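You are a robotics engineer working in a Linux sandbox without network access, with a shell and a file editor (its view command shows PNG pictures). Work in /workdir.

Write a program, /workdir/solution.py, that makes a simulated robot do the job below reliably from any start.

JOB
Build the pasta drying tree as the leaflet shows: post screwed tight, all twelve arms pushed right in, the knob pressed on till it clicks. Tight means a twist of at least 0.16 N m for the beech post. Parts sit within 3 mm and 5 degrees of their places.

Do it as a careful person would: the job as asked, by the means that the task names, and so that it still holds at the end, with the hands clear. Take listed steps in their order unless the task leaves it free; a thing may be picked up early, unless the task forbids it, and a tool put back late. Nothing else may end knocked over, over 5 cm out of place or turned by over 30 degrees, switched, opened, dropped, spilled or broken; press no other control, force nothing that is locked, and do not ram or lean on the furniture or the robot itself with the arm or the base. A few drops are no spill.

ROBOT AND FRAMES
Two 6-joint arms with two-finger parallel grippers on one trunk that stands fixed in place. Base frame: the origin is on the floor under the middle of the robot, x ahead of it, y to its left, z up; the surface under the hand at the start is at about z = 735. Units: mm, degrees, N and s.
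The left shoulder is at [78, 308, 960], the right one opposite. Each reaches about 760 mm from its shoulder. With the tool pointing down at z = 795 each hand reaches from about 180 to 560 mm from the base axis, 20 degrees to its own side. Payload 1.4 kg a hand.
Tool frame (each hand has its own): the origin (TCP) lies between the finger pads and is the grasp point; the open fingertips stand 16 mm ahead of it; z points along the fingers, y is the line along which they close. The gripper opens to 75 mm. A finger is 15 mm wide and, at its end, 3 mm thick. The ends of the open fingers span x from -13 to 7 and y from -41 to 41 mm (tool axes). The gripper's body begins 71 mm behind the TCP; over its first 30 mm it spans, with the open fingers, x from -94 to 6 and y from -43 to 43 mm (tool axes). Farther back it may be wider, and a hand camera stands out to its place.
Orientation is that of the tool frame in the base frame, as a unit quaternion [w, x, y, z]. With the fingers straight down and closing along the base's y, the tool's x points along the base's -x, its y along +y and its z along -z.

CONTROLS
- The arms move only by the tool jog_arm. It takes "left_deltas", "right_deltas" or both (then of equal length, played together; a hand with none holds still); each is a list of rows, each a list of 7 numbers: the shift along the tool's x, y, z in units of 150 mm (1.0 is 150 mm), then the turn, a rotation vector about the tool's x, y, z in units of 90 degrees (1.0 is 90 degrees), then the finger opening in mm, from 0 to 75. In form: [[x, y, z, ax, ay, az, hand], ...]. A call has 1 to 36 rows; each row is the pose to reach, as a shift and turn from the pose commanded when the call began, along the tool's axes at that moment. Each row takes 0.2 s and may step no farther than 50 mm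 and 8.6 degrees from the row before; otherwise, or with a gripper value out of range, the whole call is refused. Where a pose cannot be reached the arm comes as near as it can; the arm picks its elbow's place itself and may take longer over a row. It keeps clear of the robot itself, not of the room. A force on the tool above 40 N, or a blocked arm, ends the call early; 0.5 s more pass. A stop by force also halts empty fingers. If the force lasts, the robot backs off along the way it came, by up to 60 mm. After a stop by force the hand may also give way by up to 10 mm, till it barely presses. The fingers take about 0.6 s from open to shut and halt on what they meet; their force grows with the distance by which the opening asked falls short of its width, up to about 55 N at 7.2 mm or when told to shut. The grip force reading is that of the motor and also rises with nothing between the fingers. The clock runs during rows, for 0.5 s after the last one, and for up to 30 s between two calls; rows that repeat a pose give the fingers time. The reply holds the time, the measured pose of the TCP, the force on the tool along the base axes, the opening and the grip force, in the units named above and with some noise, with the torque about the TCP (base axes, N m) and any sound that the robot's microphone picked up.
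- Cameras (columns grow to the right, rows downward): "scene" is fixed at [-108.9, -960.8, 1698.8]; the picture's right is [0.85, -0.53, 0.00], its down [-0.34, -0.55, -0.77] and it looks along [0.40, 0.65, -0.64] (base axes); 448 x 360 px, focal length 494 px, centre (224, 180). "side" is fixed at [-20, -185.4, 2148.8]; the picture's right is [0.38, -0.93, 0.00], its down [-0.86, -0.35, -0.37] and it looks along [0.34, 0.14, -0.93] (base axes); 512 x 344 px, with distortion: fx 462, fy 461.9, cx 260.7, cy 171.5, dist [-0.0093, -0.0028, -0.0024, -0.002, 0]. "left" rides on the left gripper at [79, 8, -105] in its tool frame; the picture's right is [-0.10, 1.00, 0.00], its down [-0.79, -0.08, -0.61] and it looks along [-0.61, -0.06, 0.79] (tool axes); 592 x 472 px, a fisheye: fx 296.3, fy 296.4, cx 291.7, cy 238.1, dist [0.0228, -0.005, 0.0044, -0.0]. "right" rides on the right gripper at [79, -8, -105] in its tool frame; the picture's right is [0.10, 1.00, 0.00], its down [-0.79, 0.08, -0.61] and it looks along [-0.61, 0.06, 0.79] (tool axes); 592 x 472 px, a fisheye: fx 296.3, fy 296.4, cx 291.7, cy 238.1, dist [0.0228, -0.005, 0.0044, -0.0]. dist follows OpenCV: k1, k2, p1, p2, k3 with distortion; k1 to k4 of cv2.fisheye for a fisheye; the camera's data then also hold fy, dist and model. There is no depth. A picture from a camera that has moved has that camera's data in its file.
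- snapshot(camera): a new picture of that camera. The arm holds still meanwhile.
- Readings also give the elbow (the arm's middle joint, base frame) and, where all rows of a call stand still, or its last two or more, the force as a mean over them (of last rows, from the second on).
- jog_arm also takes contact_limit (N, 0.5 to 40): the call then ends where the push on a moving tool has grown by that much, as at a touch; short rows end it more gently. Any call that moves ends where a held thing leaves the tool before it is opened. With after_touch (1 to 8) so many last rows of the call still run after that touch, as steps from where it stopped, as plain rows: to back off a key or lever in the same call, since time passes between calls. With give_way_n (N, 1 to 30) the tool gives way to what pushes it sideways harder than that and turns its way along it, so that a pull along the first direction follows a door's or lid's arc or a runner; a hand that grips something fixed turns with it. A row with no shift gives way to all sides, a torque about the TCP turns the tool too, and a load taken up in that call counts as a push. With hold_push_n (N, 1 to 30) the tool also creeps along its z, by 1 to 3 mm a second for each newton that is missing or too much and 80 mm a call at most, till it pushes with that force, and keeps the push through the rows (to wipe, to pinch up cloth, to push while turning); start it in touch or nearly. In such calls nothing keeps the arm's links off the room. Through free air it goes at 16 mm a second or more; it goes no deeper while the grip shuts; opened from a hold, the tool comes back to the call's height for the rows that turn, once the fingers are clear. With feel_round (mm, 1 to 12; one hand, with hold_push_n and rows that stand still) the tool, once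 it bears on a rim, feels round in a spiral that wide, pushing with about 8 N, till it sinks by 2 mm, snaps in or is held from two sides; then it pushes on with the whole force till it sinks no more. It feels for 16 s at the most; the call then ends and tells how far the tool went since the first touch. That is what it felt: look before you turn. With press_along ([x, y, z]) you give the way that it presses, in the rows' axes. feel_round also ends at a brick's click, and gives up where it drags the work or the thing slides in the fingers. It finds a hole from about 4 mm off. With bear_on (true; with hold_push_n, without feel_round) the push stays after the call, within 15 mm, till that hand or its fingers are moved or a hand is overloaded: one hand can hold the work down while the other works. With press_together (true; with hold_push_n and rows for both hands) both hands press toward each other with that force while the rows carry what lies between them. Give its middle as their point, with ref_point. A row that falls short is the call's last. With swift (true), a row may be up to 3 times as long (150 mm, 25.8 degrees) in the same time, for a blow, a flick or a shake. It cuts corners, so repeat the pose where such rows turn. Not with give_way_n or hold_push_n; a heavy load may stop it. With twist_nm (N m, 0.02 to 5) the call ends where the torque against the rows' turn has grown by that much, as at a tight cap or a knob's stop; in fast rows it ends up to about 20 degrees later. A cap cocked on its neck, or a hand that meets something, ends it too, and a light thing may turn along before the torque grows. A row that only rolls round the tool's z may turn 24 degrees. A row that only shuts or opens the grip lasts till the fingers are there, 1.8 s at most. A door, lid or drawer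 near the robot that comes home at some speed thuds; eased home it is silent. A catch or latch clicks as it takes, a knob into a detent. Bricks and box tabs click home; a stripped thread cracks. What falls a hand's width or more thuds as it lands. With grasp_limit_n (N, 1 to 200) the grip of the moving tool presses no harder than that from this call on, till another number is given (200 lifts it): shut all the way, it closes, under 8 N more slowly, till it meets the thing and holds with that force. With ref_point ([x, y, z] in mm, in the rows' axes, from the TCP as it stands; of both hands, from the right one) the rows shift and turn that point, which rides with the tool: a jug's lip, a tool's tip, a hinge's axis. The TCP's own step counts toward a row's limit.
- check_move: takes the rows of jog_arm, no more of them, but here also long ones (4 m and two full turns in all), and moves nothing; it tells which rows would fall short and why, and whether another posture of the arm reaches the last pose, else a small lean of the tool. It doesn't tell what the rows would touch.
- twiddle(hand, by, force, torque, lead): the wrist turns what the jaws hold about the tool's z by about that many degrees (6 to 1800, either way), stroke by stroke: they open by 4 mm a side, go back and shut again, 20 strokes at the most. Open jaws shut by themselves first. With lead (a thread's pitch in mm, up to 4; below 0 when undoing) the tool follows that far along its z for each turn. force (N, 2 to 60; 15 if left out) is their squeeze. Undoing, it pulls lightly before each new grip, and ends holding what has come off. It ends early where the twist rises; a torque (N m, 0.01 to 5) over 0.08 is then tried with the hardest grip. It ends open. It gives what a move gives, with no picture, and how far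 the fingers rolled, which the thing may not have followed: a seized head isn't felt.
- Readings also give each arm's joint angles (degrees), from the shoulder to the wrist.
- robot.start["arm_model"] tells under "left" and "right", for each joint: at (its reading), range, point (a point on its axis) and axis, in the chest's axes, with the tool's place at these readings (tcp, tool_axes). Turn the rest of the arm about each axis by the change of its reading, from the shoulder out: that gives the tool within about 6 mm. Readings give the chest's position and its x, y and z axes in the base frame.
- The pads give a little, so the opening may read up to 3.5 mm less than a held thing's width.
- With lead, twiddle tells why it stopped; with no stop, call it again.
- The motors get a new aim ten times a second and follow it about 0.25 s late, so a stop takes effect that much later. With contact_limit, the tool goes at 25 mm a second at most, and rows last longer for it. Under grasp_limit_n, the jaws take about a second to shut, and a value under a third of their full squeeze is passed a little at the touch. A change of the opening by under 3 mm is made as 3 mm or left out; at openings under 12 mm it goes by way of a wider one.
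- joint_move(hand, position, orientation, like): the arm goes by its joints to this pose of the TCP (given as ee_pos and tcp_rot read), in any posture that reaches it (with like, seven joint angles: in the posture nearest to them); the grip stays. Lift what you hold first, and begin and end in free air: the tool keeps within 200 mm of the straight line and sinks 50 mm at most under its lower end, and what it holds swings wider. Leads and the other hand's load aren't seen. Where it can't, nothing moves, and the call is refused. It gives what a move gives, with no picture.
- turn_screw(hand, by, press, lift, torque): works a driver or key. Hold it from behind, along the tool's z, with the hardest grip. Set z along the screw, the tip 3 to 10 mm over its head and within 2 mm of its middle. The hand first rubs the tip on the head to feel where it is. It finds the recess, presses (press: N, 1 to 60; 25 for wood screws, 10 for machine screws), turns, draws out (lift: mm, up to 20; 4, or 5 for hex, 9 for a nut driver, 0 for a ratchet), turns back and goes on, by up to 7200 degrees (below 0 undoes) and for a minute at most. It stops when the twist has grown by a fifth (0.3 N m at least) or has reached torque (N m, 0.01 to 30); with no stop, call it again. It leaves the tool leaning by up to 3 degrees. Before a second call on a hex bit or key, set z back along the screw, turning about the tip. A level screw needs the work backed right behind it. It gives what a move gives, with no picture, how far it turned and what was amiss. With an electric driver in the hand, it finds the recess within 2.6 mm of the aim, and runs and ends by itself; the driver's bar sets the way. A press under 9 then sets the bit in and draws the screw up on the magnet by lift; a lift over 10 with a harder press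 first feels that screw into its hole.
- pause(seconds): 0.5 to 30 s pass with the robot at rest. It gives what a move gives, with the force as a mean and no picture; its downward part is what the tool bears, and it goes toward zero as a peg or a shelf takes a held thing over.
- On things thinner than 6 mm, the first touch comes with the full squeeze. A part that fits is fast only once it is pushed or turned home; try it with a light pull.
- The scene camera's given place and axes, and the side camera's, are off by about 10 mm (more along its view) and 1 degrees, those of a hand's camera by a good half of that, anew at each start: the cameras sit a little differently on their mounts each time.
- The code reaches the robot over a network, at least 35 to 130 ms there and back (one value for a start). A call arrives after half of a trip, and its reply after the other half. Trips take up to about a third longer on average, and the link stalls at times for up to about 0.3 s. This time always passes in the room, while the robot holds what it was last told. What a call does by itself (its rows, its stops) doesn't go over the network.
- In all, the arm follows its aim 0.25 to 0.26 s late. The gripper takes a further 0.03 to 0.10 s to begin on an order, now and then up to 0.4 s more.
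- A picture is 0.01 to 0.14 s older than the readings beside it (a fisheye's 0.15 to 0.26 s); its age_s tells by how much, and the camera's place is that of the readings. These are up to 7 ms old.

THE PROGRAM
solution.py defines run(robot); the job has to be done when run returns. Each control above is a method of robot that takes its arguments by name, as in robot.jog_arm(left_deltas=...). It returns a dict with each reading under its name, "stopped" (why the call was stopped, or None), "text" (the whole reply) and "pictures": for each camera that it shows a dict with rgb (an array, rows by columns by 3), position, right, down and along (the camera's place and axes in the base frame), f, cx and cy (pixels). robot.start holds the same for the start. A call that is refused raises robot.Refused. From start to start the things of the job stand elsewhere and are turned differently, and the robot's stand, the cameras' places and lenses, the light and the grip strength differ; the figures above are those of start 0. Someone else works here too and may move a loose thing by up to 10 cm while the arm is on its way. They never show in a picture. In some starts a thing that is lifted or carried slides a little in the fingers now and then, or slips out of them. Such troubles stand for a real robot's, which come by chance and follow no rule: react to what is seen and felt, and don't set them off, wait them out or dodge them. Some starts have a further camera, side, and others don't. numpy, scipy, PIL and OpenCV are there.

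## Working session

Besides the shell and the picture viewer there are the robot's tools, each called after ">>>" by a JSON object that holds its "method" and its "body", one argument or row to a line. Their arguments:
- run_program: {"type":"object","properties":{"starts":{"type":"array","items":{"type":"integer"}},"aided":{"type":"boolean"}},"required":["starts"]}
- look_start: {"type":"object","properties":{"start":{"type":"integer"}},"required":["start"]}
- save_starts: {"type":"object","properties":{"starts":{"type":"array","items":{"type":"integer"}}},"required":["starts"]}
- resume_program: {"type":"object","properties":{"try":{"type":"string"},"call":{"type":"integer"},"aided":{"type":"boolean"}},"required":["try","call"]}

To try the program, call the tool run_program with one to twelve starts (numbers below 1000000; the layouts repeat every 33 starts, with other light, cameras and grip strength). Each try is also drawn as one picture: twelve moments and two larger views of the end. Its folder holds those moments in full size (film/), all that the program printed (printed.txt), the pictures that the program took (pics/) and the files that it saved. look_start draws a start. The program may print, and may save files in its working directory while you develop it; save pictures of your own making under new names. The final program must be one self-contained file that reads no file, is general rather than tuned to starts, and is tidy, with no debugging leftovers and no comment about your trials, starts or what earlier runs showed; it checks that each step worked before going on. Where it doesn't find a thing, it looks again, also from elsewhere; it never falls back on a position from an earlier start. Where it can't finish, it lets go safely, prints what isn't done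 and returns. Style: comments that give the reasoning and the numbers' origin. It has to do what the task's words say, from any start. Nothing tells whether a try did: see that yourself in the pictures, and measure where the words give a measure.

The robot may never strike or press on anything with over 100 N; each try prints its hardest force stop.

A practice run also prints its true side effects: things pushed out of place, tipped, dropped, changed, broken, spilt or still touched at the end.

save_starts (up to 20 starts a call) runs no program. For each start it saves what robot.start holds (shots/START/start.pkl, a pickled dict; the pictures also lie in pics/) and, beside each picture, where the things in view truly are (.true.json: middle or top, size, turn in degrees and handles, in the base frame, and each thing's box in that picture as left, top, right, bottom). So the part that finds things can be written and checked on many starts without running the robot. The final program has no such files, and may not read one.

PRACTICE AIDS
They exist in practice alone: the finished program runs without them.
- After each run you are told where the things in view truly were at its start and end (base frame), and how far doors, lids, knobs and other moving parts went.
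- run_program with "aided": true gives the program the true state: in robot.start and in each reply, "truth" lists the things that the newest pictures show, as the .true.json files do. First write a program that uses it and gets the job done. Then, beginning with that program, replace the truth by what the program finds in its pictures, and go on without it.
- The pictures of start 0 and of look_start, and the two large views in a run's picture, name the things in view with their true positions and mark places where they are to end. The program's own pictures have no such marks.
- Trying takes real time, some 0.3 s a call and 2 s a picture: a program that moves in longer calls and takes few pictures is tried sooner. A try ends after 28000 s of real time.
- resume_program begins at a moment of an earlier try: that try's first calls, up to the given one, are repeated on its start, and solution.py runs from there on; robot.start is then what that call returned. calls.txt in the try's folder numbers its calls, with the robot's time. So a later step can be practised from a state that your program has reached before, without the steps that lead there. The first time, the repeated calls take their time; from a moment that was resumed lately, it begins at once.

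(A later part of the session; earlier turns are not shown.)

```bash
cd /workdir; ls runs/027_start115/ck_* | tail -6; n=$(ls runs/027_start115/ck_*fit_level5* | grep -o 'ck_[0-9]*' | cut -c4-); W=170 ./lg.sh 027_start115 $n $((n+32)) "rack|review|TRUTH|knob" | cut -c1-170 | head -80; cat > solution.py <<'E'
import json
def run(robot):
    def show(r):
        print({k: v for k, v in r.items() if k.endswith(('pos', 'rot', 'force', 'width', 'torque'))})
        th = r.get('truth') or []
        th = th['things'] if isinstance(th, dict) else th
        for t in th:
            if t['name'] in ('beech post', 'marble foot') or t['centre'][2] > 962: print({k: v for k, v in t.items() if k != 'box'})
    show(robot.start)
    json.dump({k: v for k, v in robot.start.items() if k != 'pictures'}, open('start.json', 'w'))
    for c in ('left', 'right', 'scene'):
        r = robot.snapshot(camera=c)
    show(r)
E
```

```text
runs/027_start115/ck_290_fit_level5.bin
runs/027_start115/ck_304_lined5.bin
runs/027_start115/ck_317_check_arms6.bin
runs/027_start115/ck_329_press_knob6.bin
runs/027_start115/ck_352_check_arms6.bin
runs/027_start115/ck_73_screw_post0.bin
[290] see r tree n=151 share=0.94 m=12 res=0.20 [4.16 -3.96 -1.29 -0.22 -0.14 -0.15 0.03] off [1.8 -1.8 -1.7]
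[290] see r dowel n=62 share=0.83 m=3 res=0.14 [0.66 -0.87 0.76 -0.08 -0.01 -0.11 0.12] off [-0.8 1.1 -0.1]
[290] left in [0.9372797744890767, 0.8278867102396513] [-0.05 0.77 -17.48]
[290] level done [369.83 -65.27 758.16] 16.04
[290] CHECKPOINT fit_level5
[291] play l rows=11 t=498.6 at [475.3 319.5 814.5] lag [-0.2 -0.3 -2.6 -0. 0. 0.4] F [0.1 0.1 1.5] w 28.5 
[291] play r rows=11 t=498.6 at [302.7 -524.9 821.3] lag [2.2 0.4 -3.1 0.6 -0.3 -0.3] F [-0.2 -0.8 0.9] w 28.5 
[292] see l dowel n=68 share=1.00 m=10 res=0.14 [-1.17 -2.05 -0.92 0.04 0.1 -0.73 0.19] off [1.4 2.3 -2.]
[292] see l tree n=22 share=0.91 m=7 res=0.33 [1.28 -0.77 1.87 -0.1 -0.02 0.09 0.05] off [-0.3 0.7 1.]
[293] see r dowel n=74 share=0.99 m=6 res=0.14 [2.71 -0.68 1.8 -0.21 -0.18 0.33 0.15] off [2.9 -0.2 2.2]
[294] play l rows=7 t=501.0 at [503.9 307.3 761.1] lag [0.8 -0.6 0.1 0.1 -0.4 0.3] F [-2.4 -0.1 1.3] w 28.5 
[294] play r rows=7 t=501.0 at [338.3 -532.8 769.4] lag [-0.3 0.5 -1.6 0.1 -0.2 -0.3] F [-1.5 2.2 1.1] w 28.5 
[295] play l rows=2 t=502.2 at [504.5 307.4 761.1] lag [0.2 -0.6 0.1 0.1 -0.3 0.3] F [-0.6 0.8 2.2] w 10.9 {'grasp_limit_n': 200} 
[295] play r rows=2 t=502.2 at [338.7 -532.6 769.4] lag [-0.6 0.4 -1.7 0. -0.2 -0.1] F [-2.2 1.2 0.6] w 10.6 {'grasp_limit_n': 200} 
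[296] play l rows=5 t=503.8 at [504.2 307.1 804.] lag [0.6 -0.3 2. 0.1 0.1 0.1] F [0.5 0.9 -1.7] w 10.9 
[296] play r rows=5 t=503.8 at [337.8 -532.3 813.8] lag [0.5 -0.2 -1.3 0. -0.2 0.] F [-0.5 0.8 -1.7] w 10.6 
[297] see l dowel n=51 share=0.92 m=1 res=0.11 [-0.3 0.35 -0.81 0.12 0.27 0.1 0.] held off [0.8 4.3 -0.2]
[298] see r dowel n=52 share=0.84 m=2 res=0.33 [0.18 -0.16 0.93 0.04 0.21 -0.13 0.09] held off [0.7 -2.6 1.7]
[298] see r dowel n=51 share=0.83 m=1 res=0.34 [0.07 -0.21 1.06 0.03 0.19 -0.16 0.07] held off [0.6 -2.6 1.8]
[298] see r dowel n=52 share=0.84 m=1 res=0.34 [-0.05 -0.19 1.1 0.04 0.21 -0.16 0.06] held off [0.5 -2.6 1.9]
[299] play l rows=11 t=507.0 at [321.8 93.4 977.7] lag [-0.7 3.9 2.5 0.4 -0.2 -0.1] F [1.8 -1.7 0.8] w 10.9 
[299] play r rows=11 t=507.0 at [413.6 -233.3 984.8] lag [-0.6 3.3 1. 0.5 -0.2 0.6] F [-0.2 0.2 -1.6] w 10.6 
[300] see l tree n=103 share=0.96 m=3 res=0.20 [2.52 1.04 -0.09 0.09 -0.12 0.25 -0.] off [1.2 1.9 -0.4]
[300] see l dowel n=51 share=0.86 m=2 res=0.09 [0.12 0.27 0.41 -0.1 -0.03 0.04 -0.01] held off [-1.6 3.4 -1.]
[301] see r tree n=140 share=0.95 m=2 res=0.25 [0.86 -0.41 0.1 -0.16 -0.05 0.37 -0.01] off [-0.1 0.9 -0.3]
[301] see r dowel n=68 share=0.72 m=3 res=0.27 [-0. 0.03 0.51 0.13 0.04 -0. 0.16] held off [-1.1 1.7 1.3]
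[302] play l rows=5 t=508.9 at [327.3 69.3 984.6] lag [0.6 0.2 0. 0.2 -0.1 0.4] F [-1. 2.4 -1.5] w 10.9 
[302] play r rows=5 t=508.9 at [403.8 -194.8 988.5] lag [-1. -0.4 1. 0.4 -0.1 -0.2] F [0.6 -0.6 -0.3] w 10.6 
[303] see l tree n=105 share=0.92 m=2 res=0.24 [0.69 -1.01 0.5 -0.04 -0.04 0.12 -0.08] off [-0.1 0.3 0.2]
[303] tip left [-0.99 -0.51 16.92] [True, True]
[304] see r tree n=127 share=0.96 m=1 res=0.22 [-0.79 -0.01 -0.39 -0.07 0.02 0.01 0.] off [-1.4 1.1 -0.8]
[304] tip right [-0.25 0.03 8.93] [True, True]
[304] CHECKPOINT lined5
[305] play l rows=3 t=510.4 at [328.7 61.7 984.6] lag [0.6 -0.5 -0.1 -0.1 -0.1 0.7] F [-1.7 2.2 -0.9] w 10.7 
[305] play r rows=3 t=510.4 at [402.8 -195.6 992.2] lag [-1.4 0.8 -0.7 0.2 -0. -0.1] F [3. -0.7 1.7] w 10.6 
[305] tip left [-1.46 -0.29 8.95] -8
[305] tip right [-3.77 2.51 9.02] -8
[306] play l rows=3 t=511.6 at [328.8 59. 983.8] lag [1.3 -1.8 0.6 -0.3 -0.1 0.2] F [-0.8 1.1 -0.8] w 10.7 
[306] play r rows=3 t=511.6 at [399.7 -191. 988.7] lag [0.1 -0.2 0.3 0. -0.2 -0.3] F [2.4 0.1 0.9] w 10.6 
[306] tip left [-0.78 -0.37 6.42] -5
[306] tip right [-2.16 -1.07 3.64] -5
[307] play l rows=2 t=512.7 at [330.3 57.1 984.2] lag [0.9 -2. 0.8 -0.5 -0.1 -0.2] F [-0.5 2.4 -1.8] w 10.7 
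[307] play r rows=2 t=512.7 at [400.3 -191.1 989.] lag [0.7 -0. 1.2 0.3 -0.3 -0.4] F [-1.3 -0.2 -0.4] w 10.6 
[307] tip left [-0.6 -1.37 4.16] -4
[307] tip right [-1.19 -0.75 4.01] -4
[308] play l rows=2 t=513.7 at [330.3 56.8 984.] lag [0.4 -1.9 1.4 -0.5 -0.1 -0.5] F [1.1 -1.3 0.4] w 10.7 
[308] play r rows=2 t=513.7 at [400.7 -191.1 989.8] lag [0.9 0.1 1.2 0.4 -0.2 -0.2] F [2.5 -0.8 0.8] w 10.6 
[308] tip left [-0.71 -1.02 3.81] -4
[308] tip right [-1.58 0.48 4.1] -4
[309] play l rows=2 t=514.7 at [329.8 57. 984.5] lag [0.5 -2. 1.4 -0.5 -0.1 -0.8] F [1.3 -1.9 0.2] w 10.7 
[309] tip left [-1.7 -1.06 4.13] -4
[309] crept
[310] play l rows=6 t=516.5 at [332.2 50.7 983.] lag [1. -5.4 2.9 -0.9 -0.5 -0.7] F [-1.2 2.3 -3.] w 10.7 
[310] play r rows=6 t=516.5 at [399. -183.2 989.6] lag [0. 2.1 1.3 0.6 -0.1 0.3] F [1.5 -0.1 -0.3] w 10.6 
[310] tip left [0.44 0.58 -2.53] 6
[310] tip right [-0.7 1.34 -3.85] 6
[311] play l rows=4 t=517.9 at [334. 43.8 983.5] lag [1.2 -6.7 3.1 -1.7 -0.6 -0.5] F [-0.6 2.8 -1.6] w 10.7 
[311] play r rows=4 t=517.9 at [397.4 -176.5 989.2] lag [-0.6 2.1 0.9 0.8 0. 0.3] F [1.3 -1.4 -0.1] w 10.6 
[311] tip left [0.18 0.85 -9.63] 11
[311] tip right [-0.58 0.72 -10.77] 11
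[312] play l rows=4 t=519.3 at [334.7 39.2 982.] lag [2.2 -8.1 4.8 -1.6 -0.7 -0.6] F [-0.6 3.9 -2.2] w 10.7 
[312] play r rows=4 t=519.3 at [396.2 -170.8 989.] lag [-1.3 1.3 0.7 0.9 0.1 0.2] F [-1.3 -1.3 -2.5] w 10.6 
[312] tip left [0.16 1.04 -14.31] 16
[312] tip right [-0.48 0.77 -16.62] 16
[312] entered
[313] play l rows=5 t=520.9 at [335. 35. 983.9] lag [7.1 -34.5 21.9 -8.7 -2.8 -4.] F [-3.5 9.9 0.1] w 10.7 
[313] play r rows=5 t=520.9 at [395.6 -166.5 988.9] lag [-14.9 21.3 5.8 6. 2.3 4.8] F [0.7 -11.6 -1.4] w 10.6 
[313] pressed [18.39 21.06]
[314] play l rows=3 t=522.1 at [335.6 36.6 981.7] lag [2.5 -8.5 5.6 -2.2 -0.4 -1.1] F [-3.8 4.4 -1.8] w 10.7 
[314] play r rows=3 t=522.1 at [395.4 -167.9 988.4] lag [-3.1 3.6 0.7 1.4 0.5 0.8] F [0.6 -3.9 1.8] w 10.6 
[315] play l rows=10 t=524.9 at [297.3 58.2 1021.3] lag [1.2 1.5 1.6 0.1 0.1 0.4] F [0.8 -1.1 -1.8] w 28.6 
[315] play r rows=10 t=524.9 at [378. -208. 1029.1] lag [-1. 0.8 0.7 0.2 -0.5 0.5] F [0.6 -0.3 -1.7] w 28.5 
[316] see l tree n=131 share=0.93 m=2 res=0.20 [-0.55 -0.15 -1.44 0.03 0.07 0.01 0.09] off [-1.1 0.8 -1.8]
[316] see l dowel n=61 share=0.90 m=1 res=0.18 [0.26 0.05 0.34 0.06 -0.01 -0.26 0.07] off [0.1 0.9 -1.4]
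[316] left in [0.9348914858096828, 0.897887323943662] [-0.01 -0.33 -18.14]
[317] see r tree n=143 share=0.94 m=2 res=0.19 [1.69 -1.49 0.17 -0.13 -0.12 -0.1 0.06] off [0.6 -0.6 -0.5]
[317] see r dowel n=62 share=0.88 m=1 res=0.14 [0.89 -1.44 0.31 -0.1 -0.04 -0.02 0.04] off [-0.5 -0.5 -0.2]
[317] left in [0.9355828220858895, 0.8839779005524863] [0.07 0.36 -16.45]
[317] level done [370.69 -66.79 758.31] 46.52
[317] CHECKPOINT check_arms6
```

>>> {"method": "resume_program", "body": {
  "try": "026_start115",
  "call": 322,
  "aided": true
}}

```text
start 115: the program ran to its end; ended at 534 s after 3 calls; force stops 0; side effects: pt arm1 is still touched; pt arm12 is still touched; picture: runs/028_start115/film.png
truly, at the start (base frame, mm): marble foot middle [476.0, -109.0, 752.0], turned 7.0 degrees; dowel arm middle [529.0, 294.0, 757.0], turned -23.0 degrees; dowel arm middle [514.0, 259.0, 757.0], turned -23.0 degrees; dowel arm middle [499.0, 224.0, 757.0], turned -23.0 degrees; dowel arm middle [485.0, 189.0, 757.0], turned -23.0 degrees; dowel arm middle [470.0, 154.0, 757.0], turned -23.0 degrees; dowel arm middle [456.0, 119.0, 757.0], turned -23.0 degrees; dowel arm middle [398.0, -345.0, 757.0], turned -10.0 degrees; dowel arm middle [391.0, -382.0, 757.0], turned -10.0 degrees; dowel arm middle [385.0, -420.0, 757.0], turned -10.0 degrees; dowel arm middle [379.0, -457.0, 757.0], turned -10.0 degrees; dowel arm middle [373.0, -495.0, 757.0], turned -10.0 degrees; dowel arm middle [366.0, -532.0, 757.0], turned -10.0 degrees; beech post middle [337.0, 103.0, 767.0], turned -5.0 degrees; red top knob middle [465.0, -245.0, 751.0], turned 109.0 degrees; arm holder middle [382.0, -438.0, 746.0], turned -100.0 degrees
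truly, at the end (base frame, mm): marble foot middle [366.0, -67.0, 755.0], turned 81.0 degrees; dowel arm middle [344.0, 16.0, 979.0], turned -74.0 degrees; dowel arm middle [386.0, 16.0, 952.0], turned -105.0 degrees; dowel arm middle [421.0, -5.0, 928.0], turned -135.0 degrees; dowel arm middle [442.0, -42.0, 906.0], turned -165.0 degrees; dowel arm middle [443.0, -82.0, 883.0], turned 166.0 degrees; dowel arm middle [425.0, -117.0, 860.0], turned 138.0 degrees; dowel arm middle [306.0, -11.0, 857.0], turned -41.0 degrees; dowel arm middle [289.0, -43.0, 882.0], turned -14.0 degrees; dowel arm middle [289.0, -84.0, 907.0], turned 16.0 degrees; dowel arm middle [310.0, -118.0, 932.0], turned 45.0 degrees; dowel arm middle [346.0, -138.0, 957.0], turned 75.0 degrees; dowel arm middle [394.0, -153.0, 977.0], turned 104.0 degrees; beech post middle [366.0, -63.0, 886.0], turned -44.0 degrees; red top knob middle [517.0, -280.0, 757.0], turned -132.0 degrees; post holder middle [285.0, 125.0, 746.0], turned -113.0 degrees
{'left_ee_pos': [336.7, 39.7, 980.8], 'left_tcp_rot': [0.374, 0.606, 0.698, 0.073], 'left_force': [-2.4, 5.3, 1.5], 'left_wrist_torque': [-0.32, -0.07, -0.1], 'left_gripper_width': 10.9, 'left_grasp_force': 52.2, 'right_ee_pos': [392.1, -165.2, 1007.0], 'right_tcp_rot': [-0.43, 0.778, -0.458, 0.013], 'right_force': [4.7, -13.1, 2.9], 'right_wrist_torque': [0.14, 0.01, 0.07], 'right_gripper_width': 10.9, 'right_grasp_force': 51.9}
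{'name': 'marble foot', 'centre': [366.0, -67.0, 755.0], 'size': [150.0, 150.0, 35.0], 'yaw': 81.0, 'tilt': 2, 'foot_top_z': [734.0, 775.0]}
{'name': 'dowel arm', 'centre': [344.0, 16.0, 979.0], 'size': [150.0, 12.0, 12.0], 'yaw': -74.0, 'tilt': 35, 'foot_top_z': [970.0, 989.0]}
{'name': 'dowel arm', 'centre': [394.0, -153.0, 977.0], 'size': [150.0, 12.0, 12.0], 'yaw': 104.0, 'tilt': 36, 'foot_top_z': [965.0, 988.0]}
{'name': 'beech post', 'centre': [366.0, -63.0, 886.0], 'size': [44.0, 44.0, 250.0], 'yaw': -44.0, 'tilt': 2, 'foot_top_z': [760.0, 1012.0]}
{}
{'name': 'marble foot', 'centre': [366.0, -67.0, 755.0], 'size': [150.0, 150.0, 35.0], 'yaw': 81.0, 'tilt': 2, 'foot_top_z': [734.0, 775.0]}
{'name': 'dowel arm', 'centre': [344.0, 16.0, 979.0], 'size': [150.0, 12.0, 12.0], 'yaw': -74.0, 'tilt': 35, 'foot_top_z': [970.0, 989.0]}
{'name': 'dowel arm', 'centre': [394.0, -153.0, 977.0], 'size': [150.0, 12.0, 12.0], 'yaw': 104.0, 'tilt': 36, 'foot_top_z': [965.0, 988.0]}
{'name': 'beech post', 'centre': [366.0, -63.0, 886.0], 'size': [44.0, 44.0, 250.0], 'yaw': -44.0, 'tilt': 2, 'foot_top_z': [760.0, 1012.0]}
```

```bash
cd /workdir && cp final_v11.py solution.py && md5sum solution.py final_v11.py && wc -l src/*.py solution.py && ls runs | tail -20
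```

```text
897e96029f1144fdb1cd700e248fd114  solution.py
897e96029f1144fdb1cd700e248fd114  final_v11.py
    29 src/dev_head.py
    37 src/dev_tail.py
   205 src/p1_base.py
   701 src/p2_vision.py
   333 src/p3_motion.py
   237 src/p4_job.py
   524 src/p5_post.py
   441 src/p6_arms.py
  2401 solution.py
  4908 total
022_start59
022_start61
022_start99
023_start61
024_start61
025_start99
026_start100
026_start101
026_start102
026_start104
026_start106
026_start107
026_start109
026_start113
026_start115
026_start116
026_start117
026_start119
027_start115
028_start115
```

```bash
cd /workdir && cat src/p6_arms.py
```

```text
    # ---- the arms

    def hole(self, arm):
        """The level and half of the hole that this hand fills next."""
        return self.level, int(arm.side * (self.tree.pose @ hole_frame(self.level, 0))[1, 2] < 0)

    def mouth(self, arm):
        """The frame at the mouth of that hole: z out of it, x down.

        It is rolled, so that the fingers point forwards and the arm reaches.
        """
        return self.tree.pose @ hole_frame(*self.hole(arm)) @ frame(spin(2, -arm.side * ROLL[self.level]), POST_R * Z)

    def tip(self, arm, dowel):
        """Where a dowel's tip is in the frame of the hand's hole: z is below 0 inside."""
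        return place(inv(self.mouth(arm)) @ dowel.world())

    def aim(self, arm, depth, aside=(0, 0)):
        """The tool's pose with its dowel so deep in the hole, and so far down and towards the robot."""
        return self.mouth(arm) @ frame(p=[aside[0], arm.side * aside[1], -depth]) @ inv(self.held(arm)[0].pose)

    def supply(self, arm):
        """The loose dowels that are left for a hand: those farthest to its side."""
        loose = [d for d in self.dowels if d.pose is not None and not d.holder and not d.fast]
        return sorted(loose, key=lambda d: -arm.side * middle(d.pose)[1])[:len(HOLE_Z) - self.level]

    def choose_dowel(self, arm, own):
        """The dowel, its pose (origin at the end that goes in) and the grasp that suit a hand best."""
        best = (-np.inf, None)
        started = [d for d in self.dowels
                   if d.fast and d.pose is not None and not d.holder and norm(self.tip(arm, d)) < 25]
        for dowel in started or own:
            for pose in [dowel.pose] if started else [dowel.pose, dowel.pose @ END_FOR_END]:
                pose = along(pose[:3, 2], place(pose), self.mouth(arm)[:3, 0] if started else -Z)
                at = middle(pose)
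                score = self.picking(arm, dowel, pose @ DOWEL_GRASPS)
                # Near the tree first, before its arms grow over them; strays before they are knocked about.
                score += (-np.arange(len(score)) - 12 * (np.arange(len(score)) % 2) - norm(at - self.spot) / 4
                          + 100 * (abs(at[2] - TABLE - RACK_H) > 7) - 60 * (arm.side * at[1] < 80))
                if score.max() > best[0]:
                    best = score.max(), (dowel, pose, DOWEL_GRASPS[score.argmax()])
        if not best[1] and (started or not own):
            raise Mishap("an arm in its hole is out of reach" if started else "an arm is missing")
        return best[1]

    def relay(self, arm, own):
        """Lays a dowel in the open, where the robot's slab or the tree is not in the way of this hand."""
        own = sorted(own, key=lambda d: norm(middle(d.pose) - self.spot - 150 * arm.side * Y))
        dowel = own[self.random.integers(len(own)) if self.variety else 0]
        if self.held(self.other(arm)) and arm.side * middle(dowel.pose)[1] < 0:
            self.put_away(self.other(arm))
        dowel.pose = along(dowel.pose[:3, 2], place(dowel.pose), -Z)
        self.lay_down(dowel, rod_grasps([0], np.arange(30, 125, 15), (-15, 0, 15), [11], (0, 180)),
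                      DOWEL_GRASPS[1:2], [arm])

    def fetch_dowels(self):
        """Gives each hand a dowel, held aslant near its outer end; both at once where they keep apart."""
        for _ in range(7):
            if all(map(self.held, self.arms)):
                return
            picks = {}
            for arm in [arm for arm in self.arms if not self.held(arm)]:
                own = [d for d in self.supply(arm) if all(d is not pick[0] for pick in picks.values())]
                picks[arm] = self.choose_dowel(arm, own)
                if not picks[arm]:
                    self.relay(arm, own)
                    break
            else:
                alone = [arm for arm, (d, pose, _) in picks.items() if not d.fast and arm.side * middle(pose)[1] < 80]
                picks = {arm: picks[arm] for arm in alone[:1] or picks}
                for dowel, pose, _ in picks.values():
                    dowel.pose = pose
                self.take({arm: (dowel, grasp) for arm, (dowel, _, grasp) in picks.items()})
                self.lift([arm for arm, pick in picks.items() if not pick[0].fast])
                self.rest(*alone[:1])
        raise Mishap("no arm could be fetched")

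    def inspect(self, arms):
        """Sees how the dowels sit in the fingers, out at the side, where no beech is behind them."""
        self.rest(*arms)
        for arm in arms:
            dowel, = self.held(arm)
            slant = between(dowel.pose[:3, 2], inv(DOWEL_GRASPS[0])[:3, 2])
            if not self.see_held(self.picture(arm), dowel) or slant > 20:
                self.passing = dowel
                raise Mishap(f"the arm sits badly in the {arm.name} hand")

    def sight(self, arm):
        view, (fit,) = self.look(arm, self.tree)
        if (fit or 0) < 0.5:
            raise Mishap("the tree is not where it was")
        return view

    def line_up(self, arms):
        """Brings the dowels' tips to 12 mm before their holes; False if one may have slid on the way.

        Held low at first, they leave the holes in view.
        """
        self.travel({arm: arm.reading_for(self.aim(arm, -45, (3, 0))) for arm in arms})
        unmoved = [self.see_held(self.sight(arm), *self.held(arm), [0.4]) for arm in arms]
        self.glide({arm: self.aim(arm, -12) for arm in arms}, STEADY, relative=True)
        for arm in arms:
            self.sight(arm)
            dbg("tip", arm.name, self.tip(arm, self.held(arm)[0]), unmoved)  #D
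        return all(unmoved)

    def bear(self, seats, forces):
        """Pushes tools at their poses with one force after the other; seats: {arm: (pose, way)}."""
        if any(norm(gap(arm.tool(), seat)) > 40 for arm, (seat, _) in seats.items()):
            raise Mishap("a hand is not where it has to push")
        self.play({arm: [(pushing(arm, arm.reading_for(seat), force * way), 0) for force in forces]
                   for arm, (seat, way) in seats.items()})

    def seats(self, arms, depth):
        return {arm: (self.aim(arm, depth), -self.mouth(arm)[:3, 2]) for arm in arms}

    def depth(self, arm):
        return -self.tip(arm, self.held(arm)[0])[2]

    def advance(self, arms, depth, aside, pace=3):
        self.glide({arm: self.aim(arm, depth, aside) for arm in arms}, pace, relative=True)
        [dbg('tip', arm.name, self.tip(arm, self.held(arm)[0]), depth) for arm in arms]  #D

    def creep(self, arms, aside):
        """Takes the tips to just before their holes.

        Friction leaves a hand about 1 mm off, anew after each move; so it moves till it reads right.
        """
        for depth in (-8, -5, -4, -4, -4, -4, -4):
            self.advance(arms, depth, aside, GENTLE)
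            arms = [arm for arm in arms if depth < -4
                    or norm(self.tip(arm, *self.held(arm))[:2] - aside * [1, arm.side]) > 0.7]

    def enter(self, arms, aside):
        """Slides the dowels into their holes in short steps, each aimed anew, so that they do not wedge.

        One that meets the post instead circles once, backed by the other, and is then drawn back.
        """
        def back_up():
            self.bear(self.seats([arm for arm in self.arms if self.held(arm)[0].fast], HOLE_DEPTH), [0, 3])

        back_up()
        self.creep(arms, aside)
        dbg("crept")  #D
        self.advance(arms, 6, aside)
        for again in range(2):
            if again and arms:
                back_up()
                self.play(self.feel({arm: (self.aim(arm, self.depth(arm), aside), -self.mouth(arm)[:3, 2])
                                     for arm in arms}, 0, 5))
                [dbg('tip', arm.name, self.tip(arm, self.held(arm)[0]), 'felt') for arm in arms]  #D
            for reached, depth in ((1, 11), (4, 16)):
                self.advance([arm for arm in arms if self.depth(arm) > reached], depth, AGAINST_SAG / 2)
            for arm in arms:                    # by what yields, a blocked one reads up to 7 mm deep
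                self.held(arm)[0].fast = self.depth(arm) > 10
            arms = [arm for arm in arms if not self.held(arm)[0].fast]
        dbg("entered")  #D
        self.glide({arm: self.aim(arm, -15) for arm in arms})

    def press_home(self):
        """Pushes both arms against the ends of their holes; False, and drawn back, if they do not end there.

        If the tree gives way, the sum of the depths still holds; what yields adds up to 8 mm to it.
        """
        for _ in range(3):
            seats = self.seats(self.arms, HOLE_DEPTH)
            self.bear(seats, [4, 9, 14, 14, 14])
            depths = np.array([self.depth(arm) for arm in self.arms])
            dbg('pressed', depths)  #D
            self.bear(seats, [8, 3, 3])
            if depths.sum() > 2 * HOLE_DEPTH + 12:
                break
            if depths.sum() > 2 * HOLE_DEPTH and depths.min() > 12:
                return True
            self.play(self.feel(seats, 6, 3))
        for arm in self.arms:
            self.held(arm)[0].fast = False
        self.glide({arm: self.aim(arm, -40) for arm in self.arms})
        self.loosen(self.tree, flat(6, 3))
        return False

    def turn_tree(self):
        """Holding it by two arms, turns the tree on, so that the next holes face the hands.

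        It turns clockwise, which can only tighten the post.
        """
        tree, centre = self.tree, place(self.tree.pose)
        angle = np.clip(wrap(self.facing(), 180) + HOLE_TURN - FACING, 0, 45)
        shift, moves = self.homeward(angle / 3), {}
        for arm in self.arms:
            path = paced(self.arc(arm, arm.tool(), centre, -angle, shift), STEADY)
            inward = unit((centre - place(chain(arm.side, path)[0])) * [1, 1, 0])
            moves[arm] = [(q, 0) for q in pushing(arm, path, 5 * inward + 2.5 * np.cross(Z, inward))]
            moves[arm] += [(pushing(arm, path[-1], 5 * inward[-1]), 0)]
        self.play(moves)
        ends = [carry(self.held(arm)[0].world(), DOWEL_L * Z) for arm in self.arms]
        turn = azimuth(ends[0] - ends[1]) - azimuth(self.mouth(self.arms[0])[:3, 2])
        self.put(tree, frame(spin(2, turn) @ tree.pose[:3, :3], np.r_[np.mean(ends, 0)[:2], centre[2]]), flat(4, 3))

    def check_seated(self, arm, dowel):
        """Looks at a dowel that was let go: along it and, if the post is then behind it, from the side."""
        for again in range(2):
            if again:
                across = [(azimuth(dowel.pose[:3, 2]), 80)]
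                self.travel({arm: self.viewpoint(arm, middle(dowel.pose), 130, across)}, 75)
            view, (fit,) = self.look(arm, self.tree)
            self.put(dowel, self.tree.pose @ in_hole(*self.hole(arm)), np.ones(6) / 2)
            self.loosen(dowel, [0, 0, 3, 1, 0, 0], dowel.pose)      # its hole lets it slide and swing
            fits = [fit or 0, self.see(view, dowel, doubt=False) or 0]
            dbg("left in", fits, self.tip(arm, dowel))  #D
            if min(fits) > 0.5 and self.tip(arm, dowel)[2] < 4.5 - HOLE_DEPTH:
                return
        raise Mishap("an arm did not stay in its hole")

    def fit_level(self):
        """Both hands push an arm in from opposite sides, so that each backs the post for the other."""
        tree = self.tree
        self.fetch_dowels()
        dowels = {arm: self.held(arm)[0] for arm in self.arms}
        for again in range(5):
            outside = [arm for arm in self.arms if not dowels[arm].fast]
            if again:
                self.inspect(outside)
            if outside and (self.line_up(outside) or again):
                checkpoint(self, f"lined{self.level}")  #D
                # From the third time on the aim is set aside, lest one error repeat itself.
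                self.enter(outside, AGAINST_SAG + 1.3 * (again > 1) * heading(90 * again)[:2])
            if all(dowel.fast for dowel in dowels.values()) and self.press_home():
                break
            self.loosen(tree, flat(2, 1.5))
        else:                                   # a fresh grasp tells best how it sits in the fingers
            self.passing = dowels[self.random.choice(outside or self.arms)]
            raise Mishap("an arm does not go right in")
        if self.level + 1 < len(HOLE_Z):
            self.turn_tree()
            if not self.press_home():
                raise Mishap("an arm came out as the tree was turned")
        for arm in self.arms:
            self.let_go(arm, np.ones(6))
        self.loosen(tree, flat(2, 1.5))
        self.withdraw(*self.arms)
        for arm, dowel in dowels.items():
            self.check_seated(arm, dowel)
        for half, dowel in enumerate(dowels.values()):
            tree.frame += dowel.solids_at(in_hole(self.level, half))
            tree.holes.remove((self.level, half))
            self.dowels.remove(dowel)
            self.fitted.append(dowel)
            self.retire(dowel)
        self.level += 1
        dbg("level done", place(tree.pose), wrap(self.facing(), 180))  #D

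    def fit_arms(self, views):
        """For each hole, how far its arm seems to stand out; infinite where no arm is seen."""
        tree, whole = self.tree, self.tree.frame
        tree.frame = whole[len(self.fitted):]   # for these fits each arm counts as a thing of its own
        self.things += self.fitted
        for hole, dowel in zip(HOLES, self.fitted):
            self.put(dowel, tree.pose @ in_hole(*hole, HOLE_DEPTH - 2), np.ones(6) / 4)
            self.loosen(dowel, [0, 0, 3, 2, 0.6, 0], dowel.pose)
        fits = self.review(views, tree, *self.fitted)[1:]
        self.retire(*self.fitted)
        tree.frame = whole
        return [place(inv(tree.pose @ in_hole(*hole)) @ dowel.pose)[2] if fit > GONE else np.inf
                for hole, dowel, fit in zip(HOLES, self.fitted, fits)]

    def measure_arms(self, views):
        """How far each arm stands out, against the others: their ends all look up to 1.5 mm too long.

        Beech behind an end misleads a fit that begins with that picture, so both orders are tried.
        """
        out = np.minimum(self.fit_arms(views), self.fit_arms(views[::-1]))
        return dict(zip(HOLES, out - np.clip(np.median(out), 0, 1.5)))

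    def push_in(self, hole, force):
        """Pushes an arm's end with the side of the shut fingers, the way in which the wrist is softest.

        The push rises a little: pressed down against its hole, the arm would wedge.
        """
        def pushers():
            end = self.tree.pose @ in_hole(*hole) @ END_FOR_END
            return (np.concatenate([end @ frame(spin(2, np.arange(-75, 76, 15))) @ inv(face) for face in PUSH_FACES]),
                    unit(end[:3, 2] + 0.2 * Z))

        tools, way = pushers()
        scores = np.array([np.min([self.ease(arm, shifted(tools, by), [], 0)    # the hand comes from above
                                   for by in (-10 * way, -35 * way, 60 * Z - 35 * way)], 0)
                           - 10 * tools[:, 2, 2] for arm in self.arms])
        dbg("push", hole, scores.max(1), scores.argmax(1))  #D
        if scores.max() == -np.inf:
            return
        arm, best = self.arms[scores.max(1).argmax()], scores.max(0).argmax()
        self.rest(self.other(arm))
        self.squeeze({arm: 0})
        self.travel({arm: arm.reading_for(shifted(tools[best], -35 * way))})
        _, (fit,) = self.look(arm, self.tree)   # the camera may well face away from the post
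        if fit is not None and fit < GONE:
            raise Mishap("the tree is not where it was")
        tools, way = pushers()
        path = paced(self.line(arm, tools[best]), GENTLE)
        push = [pushing(arm, path[-1], part * force * way) for part in (0.3, 0.6, 1, 1, 1, 0.5)]
        self.play({arm: [(q, 0) for q in [*path, *push, *path[::-2]]]})

    def check_arms(self):
        """The arms sit loosely and may creep out as the tree is handled, so they are looked over again.

        The measure errs by some 0.7 mm, so each further round looks from elsewhere and asks for less.
        """
        again = CHECKS - self.checks
        self.variety = max(self.variety, again / 2)
        out = self.measure_arms(self.survey())
        dbg("arms out", np.array(list(out.values())).round(1))  #D
        self.proud = {hole: by for hole, by in out.items() if by > PROUD + again / 3}
        self.checks = self.checks - 1 if self.proud else 0
        for hole, by in self.proud.items():
            if self.checks and by < HOLE_DEPTH:     # the first push is below the 3.7 N that tip the tree
                self.push_in(hole, 3 + again)

    # ---- the knob

    def fetch_knob(self, targets):
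        """The more upright the hand, the less its wrist gives under the push."""
        if self.knob.pose[2, 2] < 0.9:
            self.park_knob()
        for pitches in ((18, 24), (32, 39, 46)):
            plan = self.plan(self.knob, knob_grasps(AROUND, pitches), targets, np.zeros(len(targets)))
            if plan:
                self.take({plan[0]: (self.knob, plan[1])})
                return self.lift([plan[0]])
        raise Mishap("the knob is out of reach")

    def click_on(self, arm, seat):
        """Feels the knob onto the spigot and presses ever harder till it clicks; False if it does not."""
        home, self.heard = {arm: (shifted(seat, -SPIGOT_H * Z), -Z)}, ""
        self.play(self.feel({arm: (shifted(seat, -2 * Z), -Z)}, 4, 3.5))
        dbg("felt", place(inv(self.tree.pose) @ self.knob.world()))  #D
        if place(inv(self.tree.pose) @ self.knob.world())[2] > POST_H + SPIGOT_H - 3:
            self.glide({arm: shifted(seat, 15 * Z)})
            return False
        for force in (12, 19, 26, 32, 38, 44):  # beyond that the wrist is wound up as far as it goes
            self.bear(home, [force - 4, force, force, force])
            dbg("force", force, place(inv(self.tree.pose) @ self.knob.world()))  #D
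            if self.heard or self.stopped:
                break
        self.bear(home, [] if self.stopped else np.linspace(force, 2, 5)[1:])
        return "snap" in self.heard or "click" in self.heard or self.holds(arm)

    def press_knob(self):
        knob, tree = self.knob, self.tree
        targets = frame(spin(2, AROUND), carry(tree.pose, (POST_H + SPIGOT_H + 20) * Z))
        if not knob.holder:
            self.fetch_knob(targets)
        arm, helper = knob.holder, self.other(knob.holder)
        self.rest(helper)
        tools = targets @ inv(knob.pose)
        score = self.ease(arm, tools, [], knob.width + SPARE, (0, HOVER)) + leeway(arm.rough_reading_for(tools))
        self.travel({arm: arm.reading_for(tools[score.argmax()])})
        if not any(self.click_on(arm, self.centre_over(arm, tree, POST_H + SPIGOT_H)) for _ in range(3)):
            raise Mishap("the knob does not click on")
        self.let_go(arm, [1, 1, 2, 1, 1, 1], tree.pose @ frame(p=POST_H * Z))
        self.withdraw(arm)
        self.loosen(tree, flat(1, 1))
        self.look(helper, tree)
        self.check(helper, knob, "did not stay on")
        dbg("knob on", place(inv(tree.pose) @ knob.world()))  #D
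        tree.frame += knob.solids_at(frame(p=POST_H * Z))
        self.retire(knob)
        self.capped, self.checks = True, CHECKS

    # ---- the whole

    def erect_post(self):
        if not self.post.holder:
            self.park_knob()
            self.fetch_post()
        self.mount_post()

    def steps_left(self):
        """The leaflet's order: the post, the arms from the lowest level up, the knob."""
        askew = self.tight and self.level == 0 and abs(wrap(self.facing() - FACING, 180)) > 35
        steps = [(self.tree is None, self.erect_post, "the post is not on the foot"),
                 (not self.tight or askew, self.screw_post, "the post is not tight and turned to the hands"),
                 (self.level < len(HOLE_Z), self.fit_level, f"{2 * (len(HOLE_Z) - self.level)} arms are not in"),
                 (self.checks, self.check_arms, "the arms were not looked over"),
                 (not self.capped, self.press_knob, "the knob is not on")]
        return [(step, lack) for due, step, lack in steps if due]

    def recover(self, giving_up=False):
        """Frees the hands from the foot and what is lost; what they still carry they keep, if it is needed."""
        for arm in self.arms:
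            for thing in self.held(arm):
                now, thing.fast = thing.world(), thing is self.foot
                if arm.width < 0.6 * thing.width:
                    thing.pose = thing.holder = None
                    arm.load = 0.0
                elif thing.fast:
                    self.let_go(arm, [3, 3, 2, 1, 1, 2])
                elif self.clearance(arm, arm.read[None])[0] < 12:   # out of its hole, or else up
                    at_post = self.tree and norm(place(now - self.tree.pose)[:2]) < POST_R + 20
                    self.glide({arm: shifted(arm.tool(), 35 * (now[:3, 2] if at_post else Z))})
        self.withdraw(*(arm for arm in self.arms if not self.held(arm) and self.clearance(arm, arm.read[None])[0] < 30))
        for arm in self.arms:
            if self.held(arm) and (giving_up or self.held(arm)[0] is self.passing):
                self.put_away(arm)
            self.rest(arm)
        self.passing = None

    def attempt(self, *actions):
        """Does one thing after the other; False, and a word on why, where one of them fails."""
        try:
            for action in actions:
                action()
            return True
        except Exception as trouble:            # a refused call or a failed fit is a mishap like any other
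            print(f"Trouble: {trouble}.")
            dbg("MISHAP", _tb.format_exc()[-520:])  #D
            return False

    def next_step(self):
        checkpoint(self, f"{self.steps_left()[0][0].__name__}{self.level}")  #D
        self.steps_left()[0][0]()

    def finish(self):
        """Works through the steps. After a mishap the hands are freed and everything is looked for anew."""
        before, failures, mishaps = [self.survey], 0, 0
        while self.steps_left() and failures < MISHAPS_A_STEP and mishaps < MISHAPS:
            if self.attempt(*before, self.next_step):
                before, failures = [], 0
            else:
                before, failures, mishaps = [self.recover, self.survey], failures + 1, mishaps + 1
                if mishaps > 8: return  #D
            self.variety, self.shyness = 0.8 * max(0, failures - 1), self.shyness / 1.5
        any(self.attempt(lambda: self.recover(giving_up=True)) for _ in range(3))
        lacks = [lack for _, lack in self.steps_left()]
        lacks += [f"an arm of level {level + 1} is not seen to be right in" for level, _ in self.proud]
        print("Not done: " + "; ".join(lacks) + "." if lacks else "The tree is built.")


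def run(robot):
    Job(robot).finish()
```

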